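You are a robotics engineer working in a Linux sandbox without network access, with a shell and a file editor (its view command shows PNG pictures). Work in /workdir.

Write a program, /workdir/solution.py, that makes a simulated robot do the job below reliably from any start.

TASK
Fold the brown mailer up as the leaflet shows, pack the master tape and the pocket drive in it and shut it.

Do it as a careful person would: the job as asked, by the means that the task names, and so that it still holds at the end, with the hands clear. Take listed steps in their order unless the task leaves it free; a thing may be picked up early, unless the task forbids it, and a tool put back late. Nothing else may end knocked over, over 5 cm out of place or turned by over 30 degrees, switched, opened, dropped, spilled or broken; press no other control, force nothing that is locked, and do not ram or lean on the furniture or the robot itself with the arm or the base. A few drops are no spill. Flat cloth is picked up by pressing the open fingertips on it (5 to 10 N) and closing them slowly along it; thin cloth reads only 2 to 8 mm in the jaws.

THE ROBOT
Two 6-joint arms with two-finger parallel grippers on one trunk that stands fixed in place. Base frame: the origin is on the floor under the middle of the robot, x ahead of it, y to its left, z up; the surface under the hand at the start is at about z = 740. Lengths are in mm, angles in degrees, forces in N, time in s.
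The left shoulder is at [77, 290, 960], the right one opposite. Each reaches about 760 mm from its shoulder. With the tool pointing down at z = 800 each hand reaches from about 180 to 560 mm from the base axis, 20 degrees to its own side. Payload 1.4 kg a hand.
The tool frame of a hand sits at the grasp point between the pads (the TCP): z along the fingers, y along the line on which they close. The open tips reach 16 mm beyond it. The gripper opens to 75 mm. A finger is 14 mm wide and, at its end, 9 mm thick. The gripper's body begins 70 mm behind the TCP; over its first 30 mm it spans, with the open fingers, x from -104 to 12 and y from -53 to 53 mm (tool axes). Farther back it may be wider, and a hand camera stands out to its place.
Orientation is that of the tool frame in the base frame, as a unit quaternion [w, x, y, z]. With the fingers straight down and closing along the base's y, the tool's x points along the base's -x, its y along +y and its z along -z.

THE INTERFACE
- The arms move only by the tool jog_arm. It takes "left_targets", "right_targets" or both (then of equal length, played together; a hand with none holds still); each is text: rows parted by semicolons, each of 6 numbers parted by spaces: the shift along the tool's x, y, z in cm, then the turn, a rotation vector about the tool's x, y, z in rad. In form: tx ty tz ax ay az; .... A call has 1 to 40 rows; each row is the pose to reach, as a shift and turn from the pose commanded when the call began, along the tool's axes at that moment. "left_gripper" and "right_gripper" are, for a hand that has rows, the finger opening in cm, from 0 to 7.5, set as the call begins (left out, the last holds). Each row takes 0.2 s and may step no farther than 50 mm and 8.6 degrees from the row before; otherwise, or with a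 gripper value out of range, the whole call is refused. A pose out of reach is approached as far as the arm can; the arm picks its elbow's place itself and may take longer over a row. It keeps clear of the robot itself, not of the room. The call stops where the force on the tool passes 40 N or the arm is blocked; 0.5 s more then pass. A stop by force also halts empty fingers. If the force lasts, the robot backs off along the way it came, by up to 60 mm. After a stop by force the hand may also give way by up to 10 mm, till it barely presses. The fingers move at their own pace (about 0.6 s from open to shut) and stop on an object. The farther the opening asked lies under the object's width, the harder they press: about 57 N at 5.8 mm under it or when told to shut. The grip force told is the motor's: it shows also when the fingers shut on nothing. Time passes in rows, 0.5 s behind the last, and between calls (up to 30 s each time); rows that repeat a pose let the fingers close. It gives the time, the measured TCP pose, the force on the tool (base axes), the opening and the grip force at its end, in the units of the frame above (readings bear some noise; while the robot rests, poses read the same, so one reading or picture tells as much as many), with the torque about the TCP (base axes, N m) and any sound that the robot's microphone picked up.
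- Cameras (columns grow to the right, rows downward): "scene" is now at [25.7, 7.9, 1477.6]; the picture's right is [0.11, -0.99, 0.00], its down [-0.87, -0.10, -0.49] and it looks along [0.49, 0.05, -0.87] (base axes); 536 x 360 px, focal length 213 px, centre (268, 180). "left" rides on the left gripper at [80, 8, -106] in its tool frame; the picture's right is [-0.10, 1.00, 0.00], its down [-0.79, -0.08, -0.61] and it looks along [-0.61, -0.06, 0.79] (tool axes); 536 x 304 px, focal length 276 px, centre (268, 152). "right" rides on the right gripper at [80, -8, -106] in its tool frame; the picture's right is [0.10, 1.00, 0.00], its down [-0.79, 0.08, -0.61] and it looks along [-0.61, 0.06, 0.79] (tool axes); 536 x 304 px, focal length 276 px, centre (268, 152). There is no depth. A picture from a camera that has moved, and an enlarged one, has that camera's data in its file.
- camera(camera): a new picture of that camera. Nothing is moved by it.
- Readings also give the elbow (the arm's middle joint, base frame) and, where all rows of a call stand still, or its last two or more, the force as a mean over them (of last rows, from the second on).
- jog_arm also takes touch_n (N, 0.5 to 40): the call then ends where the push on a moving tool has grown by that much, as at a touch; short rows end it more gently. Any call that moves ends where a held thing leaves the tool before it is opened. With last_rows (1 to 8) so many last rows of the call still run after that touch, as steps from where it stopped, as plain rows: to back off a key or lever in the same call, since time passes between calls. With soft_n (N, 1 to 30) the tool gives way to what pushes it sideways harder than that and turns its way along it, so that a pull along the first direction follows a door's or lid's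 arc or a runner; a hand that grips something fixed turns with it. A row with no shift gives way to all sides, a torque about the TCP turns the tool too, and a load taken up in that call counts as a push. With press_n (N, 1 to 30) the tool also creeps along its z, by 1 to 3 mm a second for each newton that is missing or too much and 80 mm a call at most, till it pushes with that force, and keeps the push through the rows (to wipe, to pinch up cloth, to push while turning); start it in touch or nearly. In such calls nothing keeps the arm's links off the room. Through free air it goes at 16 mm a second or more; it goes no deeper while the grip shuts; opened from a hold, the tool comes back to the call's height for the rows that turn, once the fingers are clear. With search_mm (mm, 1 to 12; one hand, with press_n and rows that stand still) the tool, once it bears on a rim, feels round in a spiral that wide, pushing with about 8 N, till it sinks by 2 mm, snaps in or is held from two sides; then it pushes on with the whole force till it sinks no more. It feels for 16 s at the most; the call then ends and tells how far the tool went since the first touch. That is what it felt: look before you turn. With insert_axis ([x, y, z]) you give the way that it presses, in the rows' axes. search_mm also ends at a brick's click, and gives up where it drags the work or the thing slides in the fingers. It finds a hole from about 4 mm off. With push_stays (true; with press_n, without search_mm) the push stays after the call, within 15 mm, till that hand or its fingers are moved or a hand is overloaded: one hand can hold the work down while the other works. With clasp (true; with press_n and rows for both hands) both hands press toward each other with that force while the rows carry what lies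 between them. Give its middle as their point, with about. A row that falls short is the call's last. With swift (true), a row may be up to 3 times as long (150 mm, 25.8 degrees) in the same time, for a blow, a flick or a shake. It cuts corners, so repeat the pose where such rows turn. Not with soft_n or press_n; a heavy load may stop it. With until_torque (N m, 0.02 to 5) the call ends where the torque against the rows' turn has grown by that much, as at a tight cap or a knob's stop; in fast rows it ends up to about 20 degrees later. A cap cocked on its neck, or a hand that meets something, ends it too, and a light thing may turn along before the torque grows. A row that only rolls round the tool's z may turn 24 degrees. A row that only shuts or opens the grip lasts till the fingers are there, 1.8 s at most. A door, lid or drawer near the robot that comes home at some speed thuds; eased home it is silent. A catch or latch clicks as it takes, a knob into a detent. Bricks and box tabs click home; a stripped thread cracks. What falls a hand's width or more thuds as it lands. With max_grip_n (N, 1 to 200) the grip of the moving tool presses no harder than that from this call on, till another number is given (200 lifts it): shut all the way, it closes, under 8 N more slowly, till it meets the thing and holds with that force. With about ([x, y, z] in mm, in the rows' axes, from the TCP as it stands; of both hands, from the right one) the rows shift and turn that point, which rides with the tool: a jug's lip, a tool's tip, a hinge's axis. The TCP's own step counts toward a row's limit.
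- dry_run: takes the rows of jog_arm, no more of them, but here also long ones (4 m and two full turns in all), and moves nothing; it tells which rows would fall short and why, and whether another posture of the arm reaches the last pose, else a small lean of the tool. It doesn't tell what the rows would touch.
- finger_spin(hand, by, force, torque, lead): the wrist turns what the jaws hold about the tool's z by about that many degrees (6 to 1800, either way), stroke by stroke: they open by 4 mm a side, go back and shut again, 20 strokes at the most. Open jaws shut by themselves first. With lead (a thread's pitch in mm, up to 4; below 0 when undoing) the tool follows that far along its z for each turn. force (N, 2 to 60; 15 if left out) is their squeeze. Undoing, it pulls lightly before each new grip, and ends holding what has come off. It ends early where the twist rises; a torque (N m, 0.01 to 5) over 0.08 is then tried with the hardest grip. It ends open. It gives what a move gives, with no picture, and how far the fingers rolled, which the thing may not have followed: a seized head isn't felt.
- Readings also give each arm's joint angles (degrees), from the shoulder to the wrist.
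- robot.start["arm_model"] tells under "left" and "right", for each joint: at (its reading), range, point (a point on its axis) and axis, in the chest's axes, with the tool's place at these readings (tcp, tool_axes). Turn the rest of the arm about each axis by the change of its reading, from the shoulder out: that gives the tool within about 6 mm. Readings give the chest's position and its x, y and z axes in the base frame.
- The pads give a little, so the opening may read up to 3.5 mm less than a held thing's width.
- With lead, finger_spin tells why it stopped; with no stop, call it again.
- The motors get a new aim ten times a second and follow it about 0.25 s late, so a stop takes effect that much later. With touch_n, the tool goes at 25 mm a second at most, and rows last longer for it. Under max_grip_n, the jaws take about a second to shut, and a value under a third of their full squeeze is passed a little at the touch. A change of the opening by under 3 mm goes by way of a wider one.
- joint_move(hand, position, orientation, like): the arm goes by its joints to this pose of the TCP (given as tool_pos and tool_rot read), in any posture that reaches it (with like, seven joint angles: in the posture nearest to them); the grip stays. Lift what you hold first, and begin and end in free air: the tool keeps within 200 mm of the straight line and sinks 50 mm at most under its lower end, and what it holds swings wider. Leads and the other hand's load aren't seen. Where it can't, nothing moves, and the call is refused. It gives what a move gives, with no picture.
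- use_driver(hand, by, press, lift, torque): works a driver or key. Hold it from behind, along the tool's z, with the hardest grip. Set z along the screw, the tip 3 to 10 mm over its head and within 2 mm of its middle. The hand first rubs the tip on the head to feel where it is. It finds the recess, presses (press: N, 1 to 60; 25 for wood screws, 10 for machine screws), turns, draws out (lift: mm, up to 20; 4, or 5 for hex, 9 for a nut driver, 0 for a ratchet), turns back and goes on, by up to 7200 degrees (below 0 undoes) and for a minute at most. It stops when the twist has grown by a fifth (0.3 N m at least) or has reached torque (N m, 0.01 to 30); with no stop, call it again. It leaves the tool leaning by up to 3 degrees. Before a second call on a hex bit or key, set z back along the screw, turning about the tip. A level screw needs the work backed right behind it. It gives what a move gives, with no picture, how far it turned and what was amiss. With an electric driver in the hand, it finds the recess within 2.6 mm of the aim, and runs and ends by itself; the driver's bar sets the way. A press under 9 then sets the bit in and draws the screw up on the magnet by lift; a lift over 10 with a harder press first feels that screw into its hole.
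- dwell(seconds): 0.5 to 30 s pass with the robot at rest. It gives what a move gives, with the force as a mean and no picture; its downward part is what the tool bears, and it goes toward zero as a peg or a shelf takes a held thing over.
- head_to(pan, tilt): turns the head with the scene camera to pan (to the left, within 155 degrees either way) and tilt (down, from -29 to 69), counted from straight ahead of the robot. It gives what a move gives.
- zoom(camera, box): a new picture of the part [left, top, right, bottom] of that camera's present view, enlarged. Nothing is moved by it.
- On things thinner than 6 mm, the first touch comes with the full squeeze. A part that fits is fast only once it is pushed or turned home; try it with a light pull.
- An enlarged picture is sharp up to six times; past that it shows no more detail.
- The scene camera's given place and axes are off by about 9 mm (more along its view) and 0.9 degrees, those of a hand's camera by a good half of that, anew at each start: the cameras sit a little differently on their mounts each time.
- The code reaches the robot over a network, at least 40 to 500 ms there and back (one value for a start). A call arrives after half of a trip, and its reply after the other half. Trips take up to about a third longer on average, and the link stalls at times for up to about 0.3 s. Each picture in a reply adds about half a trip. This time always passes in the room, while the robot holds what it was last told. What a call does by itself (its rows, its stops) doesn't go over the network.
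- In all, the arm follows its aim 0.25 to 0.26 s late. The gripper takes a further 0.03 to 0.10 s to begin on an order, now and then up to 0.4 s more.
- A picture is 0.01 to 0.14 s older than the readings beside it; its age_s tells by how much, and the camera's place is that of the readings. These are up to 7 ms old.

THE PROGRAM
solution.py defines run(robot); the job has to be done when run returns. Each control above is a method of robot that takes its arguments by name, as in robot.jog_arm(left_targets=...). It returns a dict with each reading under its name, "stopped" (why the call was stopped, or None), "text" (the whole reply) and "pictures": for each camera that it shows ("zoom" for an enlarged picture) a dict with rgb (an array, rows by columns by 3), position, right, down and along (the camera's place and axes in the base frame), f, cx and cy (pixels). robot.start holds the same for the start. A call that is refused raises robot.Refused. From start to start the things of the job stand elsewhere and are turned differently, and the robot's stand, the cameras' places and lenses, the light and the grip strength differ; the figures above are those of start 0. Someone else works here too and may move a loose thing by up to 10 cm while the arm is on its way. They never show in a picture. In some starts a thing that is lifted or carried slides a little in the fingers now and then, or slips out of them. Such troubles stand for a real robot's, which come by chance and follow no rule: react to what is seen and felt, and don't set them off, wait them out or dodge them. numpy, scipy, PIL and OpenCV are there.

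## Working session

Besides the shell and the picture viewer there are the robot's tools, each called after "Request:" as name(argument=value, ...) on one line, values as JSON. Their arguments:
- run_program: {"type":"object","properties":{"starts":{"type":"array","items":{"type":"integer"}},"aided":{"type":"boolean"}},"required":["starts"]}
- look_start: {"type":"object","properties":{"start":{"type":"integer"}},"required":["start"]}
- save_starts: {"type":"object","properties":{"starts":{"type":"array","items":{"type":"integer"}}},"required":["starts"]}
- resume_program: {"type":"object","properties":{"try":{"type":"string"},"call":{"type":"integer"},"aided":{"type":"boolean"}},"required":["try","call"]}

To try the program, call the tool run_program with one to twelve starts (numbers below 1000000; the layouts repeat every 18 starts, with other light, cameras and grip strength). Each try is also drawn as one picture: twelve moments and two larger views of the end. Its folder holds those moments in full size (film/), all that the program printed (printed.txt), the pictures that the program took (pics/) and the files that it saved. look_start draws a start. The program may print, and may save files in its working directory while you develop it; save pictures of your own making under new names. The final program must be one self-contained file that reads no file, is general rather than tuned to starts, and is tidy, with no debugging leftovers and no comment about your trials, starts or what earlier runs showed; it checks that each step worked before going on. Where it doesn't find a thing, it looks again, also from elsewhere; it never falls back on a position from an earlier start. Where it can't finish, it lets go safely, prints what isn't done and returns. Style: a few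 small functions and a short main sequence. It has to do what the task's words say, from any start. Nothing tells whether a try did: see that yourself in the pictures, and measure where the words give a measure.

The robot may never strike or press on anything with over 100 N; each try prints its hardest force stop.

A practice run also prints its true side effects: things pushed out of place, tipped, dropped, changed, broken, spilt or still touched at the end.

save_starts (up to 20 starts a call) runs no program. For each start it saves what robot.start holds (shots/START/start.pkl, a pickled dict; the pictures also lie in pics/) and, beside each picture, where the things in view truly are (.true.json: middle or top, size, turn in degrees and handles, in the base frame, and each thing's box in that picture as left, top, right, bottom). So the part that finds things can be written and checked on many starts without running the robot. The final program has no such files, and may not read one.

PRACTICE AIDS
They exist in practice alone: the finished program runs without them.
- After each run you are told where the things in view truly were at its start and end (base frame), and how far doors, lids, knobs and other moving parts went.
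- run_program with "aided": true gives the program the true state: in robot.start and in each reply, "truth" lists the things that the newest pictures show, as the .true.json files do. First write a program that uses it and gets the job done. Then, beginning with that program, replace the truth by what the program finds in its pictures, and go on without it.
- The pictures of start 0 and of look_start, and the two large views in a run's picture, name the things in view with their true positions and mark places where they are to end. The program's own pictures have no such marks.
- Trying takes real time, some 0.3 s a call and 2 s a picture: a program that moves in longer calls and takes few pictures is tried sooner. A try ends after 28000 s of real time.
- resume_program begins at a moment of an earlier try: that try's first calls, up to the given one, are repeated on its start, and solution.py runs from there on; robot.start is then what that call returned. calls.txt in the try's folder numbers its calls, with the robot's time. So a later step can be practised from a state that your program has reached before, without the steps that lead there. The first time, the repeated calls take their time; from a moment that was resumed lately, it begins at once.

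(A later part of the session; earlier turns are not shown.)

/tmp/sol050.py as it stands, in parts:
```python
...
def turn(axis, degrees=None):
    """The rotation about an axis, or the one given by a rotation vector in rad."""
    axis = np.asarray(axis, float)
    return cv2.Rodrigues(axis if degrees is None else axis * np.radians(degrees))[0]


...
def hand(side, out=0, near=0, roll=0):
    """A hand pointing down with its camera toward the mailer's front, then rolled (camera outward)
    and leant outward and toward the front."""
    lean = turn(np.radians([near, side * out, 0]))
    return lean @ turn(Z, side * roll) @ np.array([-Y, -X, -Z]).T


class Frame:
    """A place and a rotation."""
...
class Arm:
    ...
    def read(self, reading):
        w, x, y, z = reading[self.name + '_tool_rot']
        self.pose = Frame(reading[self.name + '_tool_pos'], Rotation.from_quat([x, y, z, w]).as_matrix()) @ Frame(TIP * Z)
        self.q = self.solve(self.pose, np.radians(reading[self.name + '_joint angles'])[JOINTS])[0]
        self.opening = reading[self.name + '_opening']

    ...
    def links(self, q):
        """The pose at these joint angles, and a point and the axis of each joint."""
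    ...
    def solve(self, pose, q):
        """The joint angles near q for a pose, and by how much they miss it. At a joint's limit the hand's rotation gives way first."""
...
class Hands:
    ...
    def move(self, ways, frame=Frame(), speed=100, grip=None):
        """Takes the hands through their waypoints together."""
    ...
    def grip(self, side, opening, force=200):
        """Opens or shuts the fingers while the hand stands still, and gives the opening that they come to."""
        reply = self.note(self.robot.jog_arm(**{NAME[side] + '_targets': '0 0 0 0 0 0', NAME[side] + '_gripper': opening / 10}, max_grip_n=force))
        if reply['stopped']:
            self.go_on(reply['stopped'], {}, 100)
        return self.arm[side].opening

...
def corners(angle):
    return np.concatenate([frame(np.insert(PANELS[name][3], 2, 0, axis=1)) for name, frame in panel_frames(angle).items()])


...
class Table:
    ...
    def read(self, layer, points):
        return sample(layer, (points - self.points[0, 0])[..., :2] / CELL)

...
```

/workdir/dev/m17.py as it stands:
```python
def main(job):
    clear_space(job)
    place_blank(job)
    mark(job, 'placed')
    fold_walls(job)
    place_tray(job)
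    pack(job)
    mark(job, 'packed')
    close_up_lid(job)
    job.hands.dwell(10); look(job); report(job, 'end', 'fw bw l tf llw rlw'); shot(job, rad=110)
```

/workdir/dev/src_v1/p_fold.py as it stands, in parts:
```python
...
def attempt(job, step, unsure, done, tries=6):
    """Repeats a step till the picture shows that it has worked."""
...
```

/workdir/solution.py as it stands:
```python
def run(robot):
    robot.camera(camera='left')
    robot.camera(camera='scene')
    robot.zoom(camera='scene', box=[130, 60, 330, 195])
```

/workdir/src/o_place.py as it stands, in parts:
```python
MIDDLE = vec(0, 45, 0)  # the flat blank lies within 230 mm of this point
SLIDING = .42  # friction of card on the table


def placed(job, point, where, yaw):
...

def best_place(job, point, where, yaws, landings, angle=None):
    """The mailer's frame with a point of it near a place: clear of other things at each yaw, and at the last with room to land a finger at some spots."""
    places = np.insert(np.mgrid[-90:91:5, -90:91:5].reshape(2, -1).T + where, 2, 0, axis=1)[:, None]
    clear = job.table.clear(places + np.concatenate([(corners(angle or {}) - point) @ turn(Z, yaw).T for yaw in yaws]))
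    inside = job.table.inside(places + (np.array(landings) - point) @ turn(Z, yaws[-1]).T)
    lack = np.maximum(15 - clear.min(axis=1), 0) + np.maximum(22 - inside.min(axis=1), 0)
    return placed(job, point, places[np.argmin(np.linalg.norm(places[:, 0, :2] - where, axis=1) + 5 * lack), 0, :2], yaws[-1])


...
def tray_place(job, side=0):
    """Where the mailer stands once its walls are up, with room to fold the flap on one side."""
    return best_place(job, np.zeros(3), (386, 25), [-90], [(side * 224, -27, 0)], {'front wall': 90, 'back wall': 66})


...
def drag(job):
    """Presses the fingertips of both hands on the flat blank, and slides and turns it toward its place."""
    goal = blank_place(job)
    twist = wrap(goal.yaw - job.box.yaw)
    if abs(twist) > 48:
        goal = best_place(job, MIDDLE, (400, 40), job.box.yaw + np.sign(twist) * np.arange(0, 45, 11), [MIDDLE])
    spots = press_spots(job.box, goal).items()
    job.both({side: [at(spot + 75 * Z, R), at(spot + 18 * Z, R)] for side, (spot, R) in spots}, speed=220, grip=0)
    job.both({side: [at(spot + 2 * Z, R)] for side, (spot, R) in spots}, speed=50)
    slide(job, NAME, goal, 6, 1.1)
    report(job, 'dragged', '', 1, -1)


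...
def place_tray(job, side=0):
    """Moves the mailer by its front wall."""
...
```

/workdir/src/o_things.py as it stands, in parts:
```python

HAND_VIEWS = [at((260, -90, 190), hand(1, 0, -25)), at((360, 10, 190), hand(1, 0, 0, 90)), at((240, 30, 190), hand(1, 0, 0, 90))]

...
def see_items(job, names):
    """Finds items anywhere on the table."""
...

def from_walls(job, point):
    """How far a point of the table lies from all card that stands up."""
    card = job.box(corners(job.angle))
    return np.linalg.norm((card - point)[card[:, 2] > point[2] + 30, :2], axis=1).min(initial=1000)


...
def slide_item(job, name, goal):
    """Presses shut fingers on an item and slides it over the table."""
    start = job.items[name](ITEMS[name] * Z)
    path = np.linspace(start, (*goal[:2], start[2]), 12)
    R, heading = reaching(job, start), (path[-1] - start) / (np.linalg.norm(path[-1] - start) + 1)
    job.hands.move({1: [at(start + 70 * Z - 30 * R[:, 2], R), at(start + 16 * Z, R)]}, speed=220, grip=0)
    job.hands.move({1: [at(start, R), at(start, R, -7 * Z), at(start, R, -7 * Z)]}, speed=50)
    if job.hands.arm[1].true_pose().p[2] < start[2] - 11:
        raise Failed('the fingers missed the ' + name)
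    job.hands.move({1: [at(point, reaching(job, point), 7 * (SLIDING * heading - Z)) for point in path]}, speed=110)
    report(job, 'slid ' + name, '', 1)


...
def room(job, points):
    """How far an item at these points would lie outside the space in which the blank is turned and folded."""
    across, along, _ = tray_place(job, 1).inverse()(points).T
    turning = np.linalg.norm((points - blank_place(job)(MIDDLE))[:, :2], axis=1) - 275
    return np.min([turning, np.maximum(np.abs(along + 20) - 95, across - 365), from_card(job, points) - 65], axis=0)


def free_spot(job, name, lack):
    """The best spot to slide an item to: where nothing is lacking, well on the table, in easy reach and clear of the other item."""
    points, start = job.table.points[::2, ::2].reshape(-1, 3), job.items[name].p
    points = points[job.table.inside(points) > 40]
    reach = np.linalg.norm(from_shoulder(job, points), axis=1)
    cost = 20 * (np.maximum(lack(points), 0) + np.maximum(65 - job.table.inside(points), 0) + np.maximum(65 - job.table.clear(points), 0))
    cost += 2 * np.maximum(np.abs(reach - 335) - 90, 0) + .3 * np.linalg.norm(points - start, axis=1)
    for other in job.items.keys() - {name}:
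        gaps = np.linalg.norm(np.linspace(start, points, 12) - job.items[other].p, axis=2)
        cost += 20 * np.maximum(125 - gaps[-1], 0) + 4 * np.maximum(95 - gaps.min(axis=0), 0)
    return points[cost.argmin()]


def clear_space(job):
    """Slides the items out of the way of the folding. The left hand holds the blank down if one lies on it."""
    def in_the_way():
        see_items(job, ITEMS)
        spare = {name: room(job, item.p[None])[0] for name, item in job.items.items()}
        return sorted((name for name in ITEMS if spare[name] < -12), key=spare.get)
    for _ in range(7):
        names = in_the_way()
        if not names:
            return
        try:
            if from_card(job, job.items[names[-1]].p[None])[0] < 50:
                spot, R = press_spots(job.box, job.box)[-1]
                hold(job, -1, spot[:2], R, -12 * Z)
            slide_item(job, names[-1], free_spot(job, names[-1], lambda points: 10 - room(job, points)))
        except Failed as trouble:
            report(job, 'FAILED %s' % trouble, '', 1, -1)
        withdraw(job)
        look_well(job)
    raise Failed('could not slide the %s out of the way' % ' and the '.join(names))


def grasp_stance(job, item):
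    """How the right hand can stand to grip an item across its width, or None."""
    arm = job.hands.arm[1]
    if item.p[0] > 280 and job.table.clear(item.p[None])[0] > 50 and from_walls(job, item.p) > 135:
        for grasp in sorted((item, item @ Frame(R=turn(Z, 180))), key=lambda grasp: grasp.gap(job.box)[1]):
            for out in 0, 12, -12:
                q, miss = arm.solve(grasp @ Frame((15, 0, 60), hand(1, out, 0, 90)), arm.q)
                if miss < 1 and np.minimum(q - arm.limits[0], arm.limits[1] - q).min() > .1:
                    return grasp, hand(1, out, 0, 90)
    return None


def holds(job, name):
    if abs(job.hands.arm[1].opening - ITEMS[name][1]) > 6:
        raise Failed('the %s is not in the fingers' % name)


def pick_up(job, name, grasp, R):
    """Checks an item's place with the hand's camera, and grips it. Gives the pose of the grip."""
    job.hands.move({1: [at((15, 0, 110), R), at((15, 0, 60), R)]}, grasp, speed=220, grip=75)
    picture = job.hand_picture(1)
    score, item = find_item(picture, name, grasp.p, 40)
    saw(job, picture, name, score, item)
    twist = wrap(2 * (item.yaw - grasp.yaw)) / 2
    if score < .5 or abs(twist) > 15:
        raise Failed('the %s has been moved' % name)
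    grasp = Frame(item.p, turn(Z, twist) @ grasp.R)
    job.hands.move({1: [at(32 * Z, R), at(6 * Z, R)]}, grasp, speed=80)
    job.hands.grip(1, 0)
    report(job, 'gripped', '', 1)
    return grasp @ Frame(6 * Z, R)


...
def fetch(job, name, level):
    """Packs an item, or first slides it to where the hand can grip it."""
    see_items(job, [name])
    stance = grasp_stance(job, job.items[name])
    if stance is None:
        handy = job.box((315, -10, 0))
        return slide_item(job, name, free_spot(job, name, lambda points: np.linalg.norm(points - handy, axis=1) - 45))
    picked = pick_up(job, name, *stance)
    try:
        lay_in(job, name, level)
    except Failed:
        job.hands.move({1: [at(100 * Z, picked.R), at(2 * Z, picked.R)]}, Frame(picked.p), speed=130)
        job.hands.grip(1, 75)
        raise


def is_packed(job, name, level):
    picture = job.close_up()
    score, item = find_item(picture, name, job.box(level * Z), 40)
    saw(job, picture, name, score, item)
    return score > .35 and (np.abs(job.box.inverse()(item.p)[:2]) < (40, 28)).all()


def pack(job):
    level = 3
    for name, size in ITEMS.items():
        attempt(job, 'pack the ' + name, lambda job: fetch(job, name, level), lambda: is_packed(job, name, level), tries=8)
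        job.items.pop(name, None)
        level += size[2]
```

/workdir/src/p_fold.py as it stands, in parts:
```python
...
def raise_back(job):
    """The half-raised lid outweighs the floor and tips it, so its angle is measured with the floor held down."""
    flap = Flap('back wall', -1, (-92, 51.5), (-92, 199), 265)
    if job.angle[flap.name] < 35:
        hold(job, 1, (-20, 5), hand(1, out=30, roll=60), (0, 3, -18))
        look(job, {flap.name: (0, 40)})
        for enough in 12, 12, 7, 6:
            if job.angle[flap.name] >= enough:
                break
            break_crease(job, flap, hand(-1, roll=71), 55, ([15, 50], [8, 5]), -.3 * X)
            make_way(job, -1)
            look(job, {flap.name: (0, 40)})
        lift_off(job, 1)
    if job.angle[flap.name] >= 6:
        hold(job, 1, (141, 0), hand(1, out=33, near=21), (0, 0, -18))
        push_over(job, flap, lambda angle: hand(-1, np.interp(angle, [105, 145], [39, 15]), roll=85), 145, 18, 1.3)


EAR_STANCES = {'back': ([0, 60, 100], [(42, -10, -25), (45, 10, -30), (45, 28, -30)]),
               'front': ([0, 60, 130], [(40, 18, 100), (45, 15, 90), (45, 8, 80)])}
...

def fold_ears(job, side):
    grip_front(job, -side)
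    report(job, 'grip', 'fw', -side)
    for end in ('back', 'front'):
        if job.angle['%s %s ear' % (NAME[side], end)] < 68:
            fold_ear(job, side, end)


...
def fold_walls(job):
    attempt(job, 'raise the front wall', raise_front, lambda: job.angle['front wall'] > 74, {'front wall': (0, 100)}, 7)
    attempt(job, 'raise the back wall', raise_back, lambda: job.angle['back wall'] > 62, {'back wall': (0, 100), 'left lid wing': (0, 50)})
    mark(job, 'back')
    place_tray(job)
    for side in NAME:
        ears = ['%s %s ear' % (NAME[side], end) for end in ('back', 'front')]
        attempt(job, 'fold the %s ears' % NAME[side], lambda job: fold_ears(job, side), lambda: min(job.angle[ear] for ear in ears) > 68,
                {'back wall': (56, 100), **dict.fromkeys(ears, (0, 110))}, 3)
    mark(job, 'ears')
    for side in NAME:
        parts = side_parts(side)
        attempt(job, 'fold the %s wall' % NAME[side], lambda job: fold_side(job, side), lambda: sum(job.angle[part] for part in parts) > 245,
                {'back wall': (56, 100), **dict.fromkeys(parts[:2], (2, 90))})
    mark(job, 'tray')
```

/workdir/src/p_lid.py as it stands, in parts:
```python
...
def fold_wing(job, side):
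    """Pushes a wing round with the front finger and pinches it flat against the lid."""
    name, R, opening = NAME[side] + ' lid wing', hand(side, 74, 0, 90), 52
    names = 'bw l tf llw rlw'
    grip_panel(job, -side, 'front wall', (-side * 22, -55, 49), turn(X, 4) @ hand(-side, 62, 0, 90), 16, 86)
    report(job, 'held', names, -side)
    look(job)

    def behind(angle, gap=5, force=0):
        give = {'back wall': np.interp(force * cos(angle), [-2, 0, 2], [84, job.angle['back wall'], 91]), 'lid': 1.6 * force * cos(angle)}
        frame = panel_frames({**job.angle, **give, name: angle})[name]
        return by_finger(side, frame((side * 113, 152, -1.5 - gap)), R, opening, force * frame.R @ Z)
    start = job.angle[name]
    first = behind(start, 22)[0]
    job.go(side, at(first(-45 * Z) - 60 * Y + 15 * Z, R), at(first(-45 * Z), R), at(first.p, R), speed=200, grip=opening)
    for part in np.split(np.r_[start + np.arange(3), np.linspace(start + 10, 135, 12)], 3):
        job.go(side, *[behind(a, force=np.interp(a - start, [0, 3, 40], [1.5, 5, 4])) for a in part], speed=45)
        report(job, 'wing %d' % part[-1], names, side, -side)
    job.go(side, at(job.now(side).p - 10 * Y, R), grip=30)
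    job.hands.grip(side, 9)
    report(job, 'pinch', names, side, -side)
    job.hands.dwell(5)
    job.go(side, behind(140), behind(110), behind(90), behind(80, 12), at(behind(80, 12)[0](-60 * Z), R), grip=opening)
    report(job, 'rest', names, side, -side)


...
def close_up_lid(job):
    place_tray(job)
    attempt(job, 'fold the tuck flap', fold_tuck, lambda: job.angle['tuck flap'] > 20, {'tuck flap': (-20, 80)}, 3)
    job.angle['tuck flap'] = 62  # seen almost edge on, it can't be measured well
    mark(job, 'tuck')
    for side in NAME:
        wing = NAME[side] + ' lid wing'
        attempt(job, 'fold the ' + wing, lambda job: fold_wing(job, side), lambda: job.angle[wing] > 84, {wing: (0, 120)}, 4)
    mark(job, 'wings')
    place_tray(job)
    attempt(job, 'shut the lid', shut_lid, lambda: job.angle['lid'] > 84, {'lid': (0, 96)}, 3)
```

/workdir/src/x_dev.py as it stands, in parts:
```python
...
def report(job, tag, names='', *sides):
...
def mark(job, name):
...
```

```bash
cd /workdir && python3 - <<'E'
import re
def sub(f,a,b):
    s=open(f).read(); assert s.count(a)==1,(f,a,s.count(a)); open(f,'w').write(s.replace(a,b))
f='src/o_place.py'
sub(f,'''def best_place(job, point, where, yaws, landings, angle=None):
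    """The mailer's frame with a point of it near a place: clear of other things at each yaw, and at the last with room to land a finger at some spots."""
    places = np.insert(np.mgrid[-90:91:5, -90:91:5].reshape(2, -1).T + where, 2, 0, axis=1)[:, None]
    clear = job.table.clear(places + np.concatenate([(corners(angle or {}) - point) @ turn(Z, yaw).T for yaw in yaws]))
''','''def best_place(job, point, where, yaws, landings, outline=corners({}), nearer=90):
    """The mailer's frame with a point of it near a place: its outline clear of other things at each yaw,
    and at the last with room on the table to land a finger at some spots."""
    places = np.insert(np.mgrid[-nearer:91:5, -90:91:5].reshape(2, -1).T + where, 2, 0, axis=1)[:, None]
    clear = job.table.clear(places + np.concatenate([(outline - point) @ turn(Z, yaw).T for yaw in yaws]))
''')
sub(f,'''    """Where the mailer stands once its walls are up, with room to fold the flap on one side."""
    return best_place(job, np.zeros(3), (386, 25), [-90], [(side * 224, -27, 0)], {'front wall': 90, 'back wall': 66})
''','''    """Where the mailer stands once its walls are up, with room for a hand to work on one side."""
    outline = np.vstack([corners({'front wall': 90, 'back wall': 66}), WORKING_ROOM[side]])
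    return best_place(job, np.zeros(3), (386, 25), [-90], [(side * 224, -27, 0)], outline, nearer=5)
''')
sub(f,'''SLIDING = .42  # friction of card on the table
''','''SLIDING = .42  # friction of card on the table
WORKING_ROOM = {1: (355, 205, 0), 0: (0, 0, 0), -1: (-295, 125, 0)}  # how far a hand that works from the side stands out
''')
sub(f,"at(spot + 75 * Z, R), at(spot + 18 * Z, R)]","at(spot + 80 * Z, R), at(spot + 35 * Z, R)]")
f='src/p_fold.py'
sub(f,"[(42, -10, -25), (45, 10, -30), (45, 28, -30)]","[(42, 10, -25), (45, 16, -30), (45, 28, -30)]")
sub(f,"""def fold_ears(job, side):
""","""def fold_ears(job, side):
    place_tray(job, side)
""")
sub(f,"""    mark(job, 'back')
    place_tray(job)
""","""    mark(job, 'back')
""")
sub(f,"""roll=85), 145, 18, 1.3)
""","""roll=85), 145, 18, 1.3)
        job.go(1, at(job.now(1).p + 100 * Z, job.now(1).R), speed=200)
""")
f='src/p_lid.py'
sub(f,"""    names = 'bw l tf llw rlw'
""","""    names = 'bw l tf llw rlw'
    place_tray(job, side)
""")
f='src/o_things.py'
sub(f,"at((360, 10, 190)","at((315, 10, 190)")
sub(f,"at(start + 70 * Z - 30 * R[:, 2], R), at(start + 16 * Z, R)]","at(start + 70 * Z - 30 * R[:, 2], R), at(start + 30 * Z, R)]")
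sub(f,'''def from_walls(job, point):
    """How far a point of the table lies from all card that stands up."""
    card = job.box(corners(job.angle))
    return np.linalg.norm((card - point)[card[:, 2] > point[2] + 30, :2], axis=1).min(initial=1000)
''','''def from_walls(job, points):
    """How far points of the table lie from all card that stands up."""
    card = corners(job.angle)
    return np.linalg.norm((job.box(card[card[:, 2] > 30]) - points[..., None, :])[..., :2], axis=-1).min(axis=-1, initial=1000)
''')
sub(f,'''def free_spot(job, name, lack):
    """The best spot to slide an item to: where nothing is lacking, well on the table, in easy reach and clear of the other item."""''','''def free_spots(job, name, lack):
    """Spots to slide an item to, the best first: where nothing is lacking, well on the table, in easy reach and clear of the other item."""''')
sub(f,"return points[cost.argmin()]","return points[cost.argsort()]")
sub(f,"free_spot(job, names[-1], lambda points: 10 - room(job, points)))","free_spots(job, names[-1], lambda points: 10 - room(job, points))[0])")
s=open(f).read(); a=s.index('def grasp_stance'); b=s.index('def holds')
s=s[:a]+'''def grasp_stance(job, item, margin=0):
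    """How the right hand can stand to grip an item across its width, clear of the mailer and the room's walls, or None."""
    arm = job.hands.arm[1]
    if item.p[0] > 280 + margin and from_walls(job, item.p) > 135 + margin:
        for out in 0, -12, 12:
            for grasp in sorted((item, item @ Frame(R=turn(Z, 180))), key=lambda grasp: grasp.gap(job.box)[1]):
                q, miss = arm.solve(grasp @ Frame((15, 0, 60), hand(1, out, 0, 90)), arm.q)
                pose, joints, axes = arm.links(q)
                outermost = np.r_[pose([(-110, 55, -90), (-110, -55, -90), (100, 0, -128)]), joints[3] + np.outer((70, -70), axes[3])]
                spare = np.degrees(np.minimum(q - arm.limits[0], arm.limits[1] - q)).min()
                if miss < 1 and spare > 6 + margin / 3 and job.table.clear(outermost).min() > 10 + margin:
                    return grasp, hand(1, out, 0, 90)
    return None


def handy_spot(job, name):
    """The spot to slide an item to so that the hand can grip it."""
    spots = free_spots(job, name, lambda points: np.maximum(155 - from_walls(job, points), np.linalg.norm(points - job.box((300, 0, 0)), axis=1) / 10))
    return next((spot for spot in spots[:240:3] if grasp_stance(job, Frame(spot, job.items[name].R), 18)), spots[0])


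'''+s[b:]
open(f,'w').write(s)
sub(f,'''        handy = job.box((315, -10, 0))
        return slide_item(job, name, free_spot(job, name, lambda points: np.linalg.norm(points - handy, axis=1) - 45))
''','''        return slide_item(job, name, handy_spot(job, name))
''')
sub(f,'''    job.hands.move({1: [at(32 * Z, R), at(6 * Z, R)]}, grasp, speed=80)
    job.hands.grip(1, 0)
    report(job, 'gripped', '', 1)
    return grasp @ Frame(6 * Z, R)
''','''    job.hands.move({1: [at(32 * Z, R), at(-3 * Z, R), at(-3 * Z, R, -4 * Z)]}, grasp, speed=60)
    report(job, 'table', '', 1)
    height = job.now(1).p[2] + 7  # the fingertips have felt where the table is
    job.hands.move({1: [at(height * Z, R)]}, grasp)
    job.hands.grip(1, 0)
    report(job, 'gripped', '', 1)
    return grasp @ Frame(height * Z, R)
''')
s=open(f).read(); a=s.index('def pack(job)')
s=s[:a]+'''def pack(job):
    """Packs first the item that is the handier, and the other on top of it."""
    place_tray(job, 1)
    see_items(job, ITEMS)
    level = 3
    for name in sorted(ITEMS, key=lambda name: grasp_stance(job, job.items[name]) is None):
        attempt(job, 'pack the ' + name, lambda job: fetch(job, name, level), lambda: is_packed(job, name, level), tries=8)
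        del job.items[name]
        level += ITEMS[name][2]
'''
open(f,'w').write(s)
E
sed -i 's/^    place_tray(job)\n    pack//' dev/m17.py; python3 - <<'E'
s=open('/workdir/dev/m17.py').read().replace("    place_tray(job)\n",""); open('/workdir/dev/m17.py','w').write(s)
E
cat loc/a12.py
```

```text
def main(job):
    s = job.robot
    for n, (x, y, yaw) in zip(ITEMS, eval(os.environ['I'])):
        j = s.d.joint(n); j.qpos[:] = [x / 1000, y / 1000, (740.1 + ITEMS[n][2] / 2) / 1000, cos(yaw / 2), 0, 0, sin(yaw / 2)]; j.qvel[:] = 0
    job.hands.dwell(.5); job.angle.update({n: TRUTH[n]['now'] for n in job.angle if n in TRUTH}); look(job)
    make_way(job, *NAME)
    pack(job)
    print([(n, job.box.inverse()(TRUTH[n]['centre'])) for n in ITEMS])
```

```bash
cd /workdir && wc -l src/*.py && cat dev/mk.sh dev/m17.py
```

```text
  280 src/a_core.py
   96 src/b_model.py
  160 src/c_see.py
  109 src/d_table.py
  263 src/m_job.py
   62 src/n_step.py
   89 src/o_place.py
  200 src/o_things.py
  264 src/p_fold.py
  129 src/p_lid.py
  115 src/x_dev.py
 1767 total
#!/bin/bash
# usage: dev/mk.sh main.py [RUN MARK]  (development build with truth helpers; STATE = the mark of that run)
cd /workdir; (cat src/a_core.py src/b_model.py src/c_see.py src/d_table.py dev/model.py src/m_job.py src/x_dev.py src/n_step.py src/o_*.py src/p_*.py
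if [ -n "$2" ]; then python3 -c "
import pickle,glob,sys
f=sorted(glob.glob('runs/$2*/marks.pkl'))[-1]; s=pickle.load(open(f,'rb'))['$3']; print('STATE =',repr(s)); print('resume',f,s[1]['calls'][1],file=sys.stderr)"; else echo "STATE = None"; fi
cat "$1") > solution.py
python3 dev/names.py
def main(job):
    clear_space(job)
    place_blank(job)
    mark(job, 'placed')
    fold_walls(job)
    pack(job)
    mark(job, 'packed')
    close_up_lid(job)
    job.hands.dwell(10); look(job); report(job, 'end', 'fw bw l tf llw rlw'); shot(job, rad=110)
```

```bash
cd /workdir && cat src/a_core.py src/b_model.py
```

```text
"""Fold the brown mailer, pack the master tape and the pocket drive, and shut it.

Lengths are in mm, angles in degrees and forces in N. The mailer's frame has its origin on the table
under the middle of its floor, X along its length, Y toward the lid and Z up. A side is +1 (right) or -1.
"""
import re
from contextlib import suppress

import cv2
import numpy as np
from scipy.spatial.transform import Rotation

X, Y, Z = np.eye(3)
NAME = {1: 'right', -1: 'left'}
STIFFNESS = np.array([80, 80, 80, 10, 10, 10.])  # of the joints, N m per rad
FLEX = .055  # a loaded link gives way by this share of its joint's trail, and the readings don't show it
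CUBE = np.mgrid[-1:2:2, -1:2:2, -1:2:2].reshape(3, -1).T
JOINTS = [0, 1, 3, 4, 5, 6]  # the third of the seven readings is no real joint
TIP = 16.  # the fingertips lie this far beyond the TCP


class Failed(Exception):
    """A step did not work and can't be put right."""


def vec(*values):
    return np.array(values, float)


def turn(axis, degrees=None):
    """The rotation about an axis, or the one given by a rotation vector in rad."""
    axis = np.asarray(axis, float)
    return cv2.Rodrigues(axis if degrees is None else axis * np.radians(degrees))[0]


def rotvec(R):
    return Rotation.from_matrix(R).as_rotvec()


def wrap(degrees):
    return (degrees + 180) % 360 - 180


def sin(degrees):
    return np.sin(np.radians(degrees))


def cos(degrees):
    return np.cos(np.radians(degrees))


def hand(side, out=0, near=0, roll=0):
    """A hand pointing down with its camera toward the mailer's front, then rolled (camera outward)
    and leant outward and toward the front."""
    lean = turn(np.radians([near, side * out, 0]))
    return lean @ turn(Z, side * roll) @ np.array([-Y, -X, -Z]).T


class Frame:
    """A place and a rotation."""

    def __init__(self, p=(0, 0, 0), R=np.eye(3)):
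        self.p, self.R = np.array(p, float), np.array(R, float)

    def __call__(self, points):
        return np.asarray(points, float) @ self.R.T + self.p

    def __matmul__(self, other):
        return Frame(self(other.p), self.R @ other.R)

    def inverse(self):
        return Frame(-self.R.T @ self.p, self.R.T)

    def toward(self, other, share):
        return Frame(self.p + (other.p - self.p) * share, self.R @ turn(rotvec(self.R.T @ other.R) * share))

    def gap(self, other):
        return np.linalg.norm(self.p - other.p), np.degrees(np.linalg.norm(rotvec(self.R.T @ other.R)))

    @property
    def yaw(self):
        return np.degrees(np.arctan2(self.R[1, 0], self.R[0, 0]))


class Arm:
    """One arm's kinematics. Its poses are those of the point between the fingertips."""

    def __init__(self, side, reading, model):
        self.side, self.name = side, NAME[side]
        chest = Frame(reading['chest position'], np.array(reading['chest axes']).T)
        self.at = np.radians(model['at'])[JOINTS]
        self.limits = np.radians(np.add(model['range'], (.5, -.5)))[JOINTS].T
        self.limits[0, 2] = np.radians(25)  # a straight elbow might flip over
        self.points = chest(model['point'])[JOINTS]
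        axes = (np.array(model['axis']) @ chest.R.T)[JOINTS]
        self.axes = axes / np.linalg.norm(axes, axis=1)[:, None]
        tool = Rotation.from_matrix(np.array(model['tool_axes']).T).as_matrix()
        self.home = chest @ Frame(model['tcp'], tool) @ Frame(TIP * Z)
        self.offset = np.zeros(6)  # from the joints' readings to their true angles
        self.shift = np.zeros(3)  # from where the arm is told to stand to where it does
        self.mount = Frame()  # from where the hand's camera is told to sit to where it does
        self.read(reading)
        self.settle()

    def read(self, reading):
        w, x, y, z = reading[self.name + '_tool_rot']
        self.pose = Frame(reading[self.name + '_tool_pos'], Rotation.from_quat([x, y, z, w]).as_matrix()) @ Frame(TIP * Z)
        self.q = self.solve(self.pose, np.radians(reading[self.name + '_joint angles'])[JOINTS])[0]
        self.opening = reading[self.name + '_opening']

    def settle(self):
        """Takes the present pose as what the motors were last told."""
        self.sent = self.pose
        self.aim, self.push = self.true_pose(), np.zeros(3)

    def links(self, q):
        """The pose at these joint angles, and a point and the axis of each joint."""
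        link, points, axes = Frame(), [], []
        for point, axis, angle in zip(self.points, self.axes, q - self.at):
            points.append(link(point))
            axes.append(link.R @ axis)
            R = turn(axis * angle)
            link = link @ Frame(point - R @ point, R)
        return link @ self.home, np.array(points), np.array(axes)

    def forward(self, q):
        """The pose and the Jacobian at these joint angles."""
        pose, points, axes = self.links(q)
        return pose, np.vstack([np.cross(axes, pose.p - points).T, axes.T])

    def solve(self, pose, q):
        """The joint angles near q for a pose, and by how much they miss it. At a joint's limit the hand's rotation gives way first."""
        weight = vec(1, 1, 1, 40, 40, 40)
        for _ in range(40):
            now, J = self.forward(q)
            miss, J = weight * np.r_[pose.p - now.p, rotvec(pose.R @ now.R.T)], J * weight[:, None]
            for _ in range(2):
                step = np.linalg.solve(J.T @ J + (4 + 20 * np.linalg.norm(miss)) * np.eye(6), J.T @ miss)
                J = J * ~((q <= self.limits[0]) & (step < 0) | (q >= self.limits[1]) & (step > 0))
            q = np.clip(q + step, *self.limits)
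            if np.abs(step).max() < 1e-4:
                break
        return q, np.linalg.norm(miss)

    def loaded(self, pose, push, q):
        """What to tell the soft joints so that they push with a force at a true pose."""
        q, miss = self.solve(Frame(-self.shift) @ pose, q)
        trail = self.forward(q)[1][:3].T @ push / 1000 / STIFFNESS
        return self.links(np.clip(q - self.offset + (1 + FLEX) * trail, *self.limits))[0], q, miss

    def trail(self):
        return self.solve(self.sent, self.q)[0] - self.q

    def force(self):
        """The force with which the fingertips push, from how far the joints trail."""
        weight = vec(1, 1, 1, 6, 6, 6)
        lever = self.forward(self.q)[1][:3].T * weight[:, None] / 1000
        return np.linalg.lstsq(lever, STIFFNESS * self.trail() * weight, rcond=None)[0]

    def true_pose(self):
        return Frame(self.shift) @ self.links(self.q + self.offset - FLEX * self.trail())[0]

    def fingers(self):
        """Points whose hulls cover the fingers and the palm."""
        pose = self.true_pose()
        corners = (7, -6, 8), (7, 8, 8), (-12, -6, 6), (-12, 8, 6), (16, -6, -75), (16, 32, -75), (-70, -6, -60), (-70, 32, -60)
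        return [pose([(x, side * (self.opening / 2 + y), z) for x, y, z in corners]) for side in NAME] \
            + [pose((-45, 0, -88) + CUBE * (60, 75, 12))]

    def parts(self):
        """Points whose hulls cover the whole arm."""
        pose, joints = self.true_pose(), self.links(self.q + self.offset)[1] + self.shift
        rods = [(joints[1], joints[2], 48), (joints[2], joints[3], 40), (joints[3], joints[4], 48),
                (joints[4], pose((-44, 0, -120)), 36), (pose((0, 0, -135)), pose((85, 0, -128)), 18)]
        return self.fingers() + [np.r_[a + CUBE * radius, b + CUBE * radius] for a, b, radius in rods]


def at(point, R, push=(0, 0, 0)):
    """A waypoint: where the fingertips go, how the hand stands and with what force it pushes."""
    return Frame(point, R), np.array(push, float)


class Hands:
    """Moves both arms along waypoints."""

    def __init__(self, robot):
        self.robot = robot
        self.arm = {side: Arm(side, robot.start, robot.start['arm_model'][name]) for side, name in NAME.items()}
        self.clicks = 0
        self.lost = True  # whether the motors' aim may differ from what they were last told

    def note(self, reply):
        if 'left_tool_pos' in reply:
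            for arm in self.arm.values():
                arm.read(reply)
        self.clicks += 'click' in reply['text']
        return reply

    def plan(self, arm, way, frame, speed):
        """Rows (told pose, meant pose, force) through the waypoints."""
        rows, q, last, last_push, told = [], arm.q, arm.aim, arm.push, arm.sent
        for pose, push in way:
            pose, push = frame @ pose, frame.R @ push
            shift, angle = last.gap(pose)
            count = max(shift / (speed / 5), angle / 6.5, np.linalg.norm(push - last_push) / 5, .1)
            for share in np.linspace(0, 1, int(np.ceil(count)) + 1)[1:]:
                meant, force = last.toward(pose, share), last_push + (push - last_push) * share
                before, (target, q, miss) = q, arm.loaded(meant, force, q)
                self.check(arm, q, miss)
                shift, angle = told.gap(target)
                parts = int(max(shift / 42, angle / 8, np.abs(q - before).max() / .16)) + 1
                rows += [(told.toward(target, (i + 1) / parts), meant, force) for i in range(parts)]
                told = target
            last, last_push = pose, push
        return rows

    def check(self, arm, q, miss):
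        if miss > 25:
            raise Failed('a pose is out of reach of the %s hand' % arm.name)

    def move(self, ways, frame=Frame(), speed=100, grip=None):
        """Takes the hands through their waypoints together."""
        rows = {side: self.plan(self.arm[side], way, frame, speed) for side, way in ways.items()}
        count = max(len(r) for r in rows.values())
        rows = {side: [r[i * len(r) // count] for i in range(count)] for side, r in rows.items()}
        first, lack = 0, 0
        while first < count:
            reply = self.jog({side: own[first:first + 40] for side, own in rows.items()}, grip)
            short = re.search(r'row (\d+):.*short by ([\d.]+) mm', reply['text'])  # such a row is its call's last
            last = min(count, first + (int(short[1]) if short else 40))
            for side, own in rows.items():
                arm = self.arm[side]
                arm.sent, arm.aim, arm.push = own[last - 1]
            if reply['stopped']:
                return self.go_on(reply['stopped'], {side: own[first:] for side, own in rows.items()}, speed)
            first, lack = last, lack + (float(short[2]) + 1 if short else 0)
            self.lost |= lack > 0
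            if lack > 20 and first < count:
                raise Failed('a move fell short')

    def jog(self, rows, grip):
        call = {}
        for side, own in rows.items():
            arm = self.arm[side]
            steps = [(arm.sent @ Frame(-TIP * Z)).inverse() @ row[0] @ Frame(-TIP * Z) for row in own]
            call[arm.name + '_targets'] = '; '.join('%.3f %.3f %.3f %.5f %.5f %.5f' % (*s.p / 10, *rotvec(s.R)) for s in steps)
            if grip is not None:
                call[arm.name + '_gripper'] = grip / 10
        return self.note(self.robot.jog_arm(**call))

    def go_on(self, why, rows, speed):
        """After a stop both arms go slack. A move that stopped only because card slid from the fingers is taken up again."""
        ways = {side: [(arm.aim, arm.push)] for side, arm in self.arm.items()}
        for arm in self.arm.values():
            arm.settle()
        self.lost = True
        row = re.search(r'row (\d+).*left the tool', why)
        if not row:
            raise Failed('a move was stopped')
        self.move({**ways, **{side: [r[1:] for r in own[int(row[1]) - 1:]] for side, own in rows.items()}}, speed=speed)

    def grip(self, side, opening, force=200):
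        """Opens or shuts the fingers while the hand stands still, and gives the opening that they come to."""
        reply = self.note(self.robot.jog_arm(**{NAME[side] + '_targets': '0 0 0 0 0 0', NAME[side] + '_gripper': opening / 10}, max_grip_n=force))
        if reply['stopped']:
            self.go_on(reply['stopped'], {}, 100)
        return self.arm[side].opening

    def dwell(self, seconds):
        self.note(self.robot.dwell(seconds=seconds))

    def recover(self):
        """Tells both arms anew where to be, in the base frame. They must be in free air."""
        for arm in self.arm.values() if self.lost else ():
            tcp = arm.sent @ Frame(-TIP * Z)
            x, y, z, w = Rotation.from_matrix(tcp.R).as_quat().tolist()
            like = np.insert(np.degrees(arm.q), 2, 0).tolist()
            with suppress(self.robot.Refused):
                self.note(self.robot.joint_move(hand=arm.name, position=tcp.p.tolist(), orientation=[w, x, y, z], like=like))
        self.lost = False


def flip(points, sx=1, sy=1):
    return [(x * sx, y * sy) for x, y in points]


def whole(half):
    return half + flip(half, -1)[::-1]


def blank():
    """Each panel of the mailer: its parent, a point of its crease, the crease's axis and its flat outline."""
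    ear = [(80, 55), (123, 55), (127, 59), (127, 94), (102, 109), (80, 110.4)]
    wing = [(72, 115), (79, 116), (90, 120.5), (99, 126.5), (107, 134), (116, 145), (124, 157), (124, 187.5), (72, 205.5)]
    notch = [(11 * cos(a), 11 * sin(a) - 112.3) for a in (0, 30, 60, 90)]
    panels = {'floor': (None, (0, 0), X, whole([(80, -51.5), (83.3, -51.5), (83.3, 51.5), (80, 51.5)])),
              'front wall': ('floor', (0, -51.5), -X, whole([(80, -51.5), (80, -112.3)] + notch)),
              'back wall': ('floor', (0, 51.5), X, whole([(80, 51.5), (80, 112.3)])),
              'lid': ('back wall', (0, 112.3), X, whole([(72, 112.3), (72, 212.3)])),
              'tuck flap': ('lid', (0, 212.3), X, whole([(67.5, 212.3), (67.5, 251), (65.5, 259), (60, 265), (52, 267)]))}
    for side, name in NAME.items():
        for part, parent, outline in (
                ('front ear', 'front wall', flip(ear, 1, -1)), ('back ear', 'back wall', ear), ('lid wing', 'lid', wing),
                ('outer wall', 'floor', [(83.3, -51.5), (89, -53), (144.3, -53), (144.3, 53), (89, 53), (83.3, 51.5)]),
                ('wall top', name + ' outer wall', [(144.3, -49), (151.1, -49), (151.1, 49), (144.3, 49)]),
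                ('inner wall', name + ' wall top', [(151.1, -49), (209.5, -45.5), (209.5, 45.5), (151.1, 49)])):
            panels[name + ' ' + part] = (parent, (side * outline[0][0], 0), -side * Y, flip(outline, side))
    return panels


PANELS = blank()
SLOTS = [flip([(74, -11), (78.5, -11), (78.5, 11), (74, 11)], side) for side in NAME]
GRID = vec(220, 120)  # the flat blank is drawn in half millimetres from this far left and in front of the origin


def draw_blank():
    labels = np.full((800, 880), -1, np.int16)
    for label, outline in [*enumerate(p[3] for p in PANELS.values()), *((-1, slot) for slot in SLOTS)]:
        cv2.fillPoly(labels, [np.int32((outline + GRID) * 32)], label, shift=4)
    return labels


LABELS = draw_blank()


def panel_at(flat):
    """The number of the panel at each point of the flat blank, or -1."""
    u, v = np.clip(np.nan_to_num((flat[..., :2] + GRID) * 2 + .5), 0, (879, 799)).astype(int).T
    return LABELS[v, u].T


def along_outline(outline, step):
    """Points along an outline, with their outward normals."""
    outline = np.array(outline, float)
    outline = outline if cv2.contourArea(np.float32(outline), True) > 0 else outline[::-1]
    for a, b in zip(outline, np.roll(outline, -1, axis=0)):
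        length = np.linalg.norm(b - a)
        count = round(length / step)
        for i in range(count):
            yield vec(*(a + (b - a) * (i + .5) / count), 0), vec(b[1] - a[1], a[0] - b[0], 0) / length


def panel_edges():
    """Points round the panels: their panels, places, outward normals and the panels beyond them (-1 at a cut edge)."""
    edges = [(i, p, n, panel_at(p + 1.2 * n)) for i, panel in enumerate(PANELS.values()) for p, n in along_outline(panel[3], 4)]
    edges += [(0, p, -n, -1) for slot in SLOTS for p, n in along_outline(slot, 2.2)]
    return [np.array(column) for column in zip(*edges)]


EDGE_PANEL, EDGE_POINT, EDGE_NORMAL, EDGE_BEYOND = panel_edges()
CUT = EDGE_BEYOND < 0


def panel_frames(angle):
    """For each panel, the frame that takes its flat middle plane to its place in the folded mailer."""
    frames = {None: Frame(1.5 * Z)}
    for name, (parent, point, axis, _) in PANELS.items():
        R, point = turn(axis, angle.get(name, 0)), vec(*point, 0)
        frames[name] = frames[parent] @ Frame(point - R @ point, R)
    return {name: frames[name] for name in PANELS}


def corners(angle):
    return np.concatenate([frame(np.insert(PANELS[name][3], 2, 0, axis=1)) for name, frame in panel_frames(angle).items()])


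def hidden(points, eye, frames):
    """Which of the points a panel hides from the eye."""
    behind = np.zeros(len(points), bool)
    for label, frame in enumerate(frames):
        start, end = frame.inverse()(eye), frame.inverse()(points)
        for height in (-1.2, 1.2):
            share = (start[2] - height) / (start[2] - end[:, 2] + 1e-9)
            behind |= (share > 0) & (share < 1) & (panel_at(start + share[:, None] * (end - start)) == label) \
                & ((1 - share) * np.linalg.norm(end - start, axis=1) > 1.5)
    return behind
```

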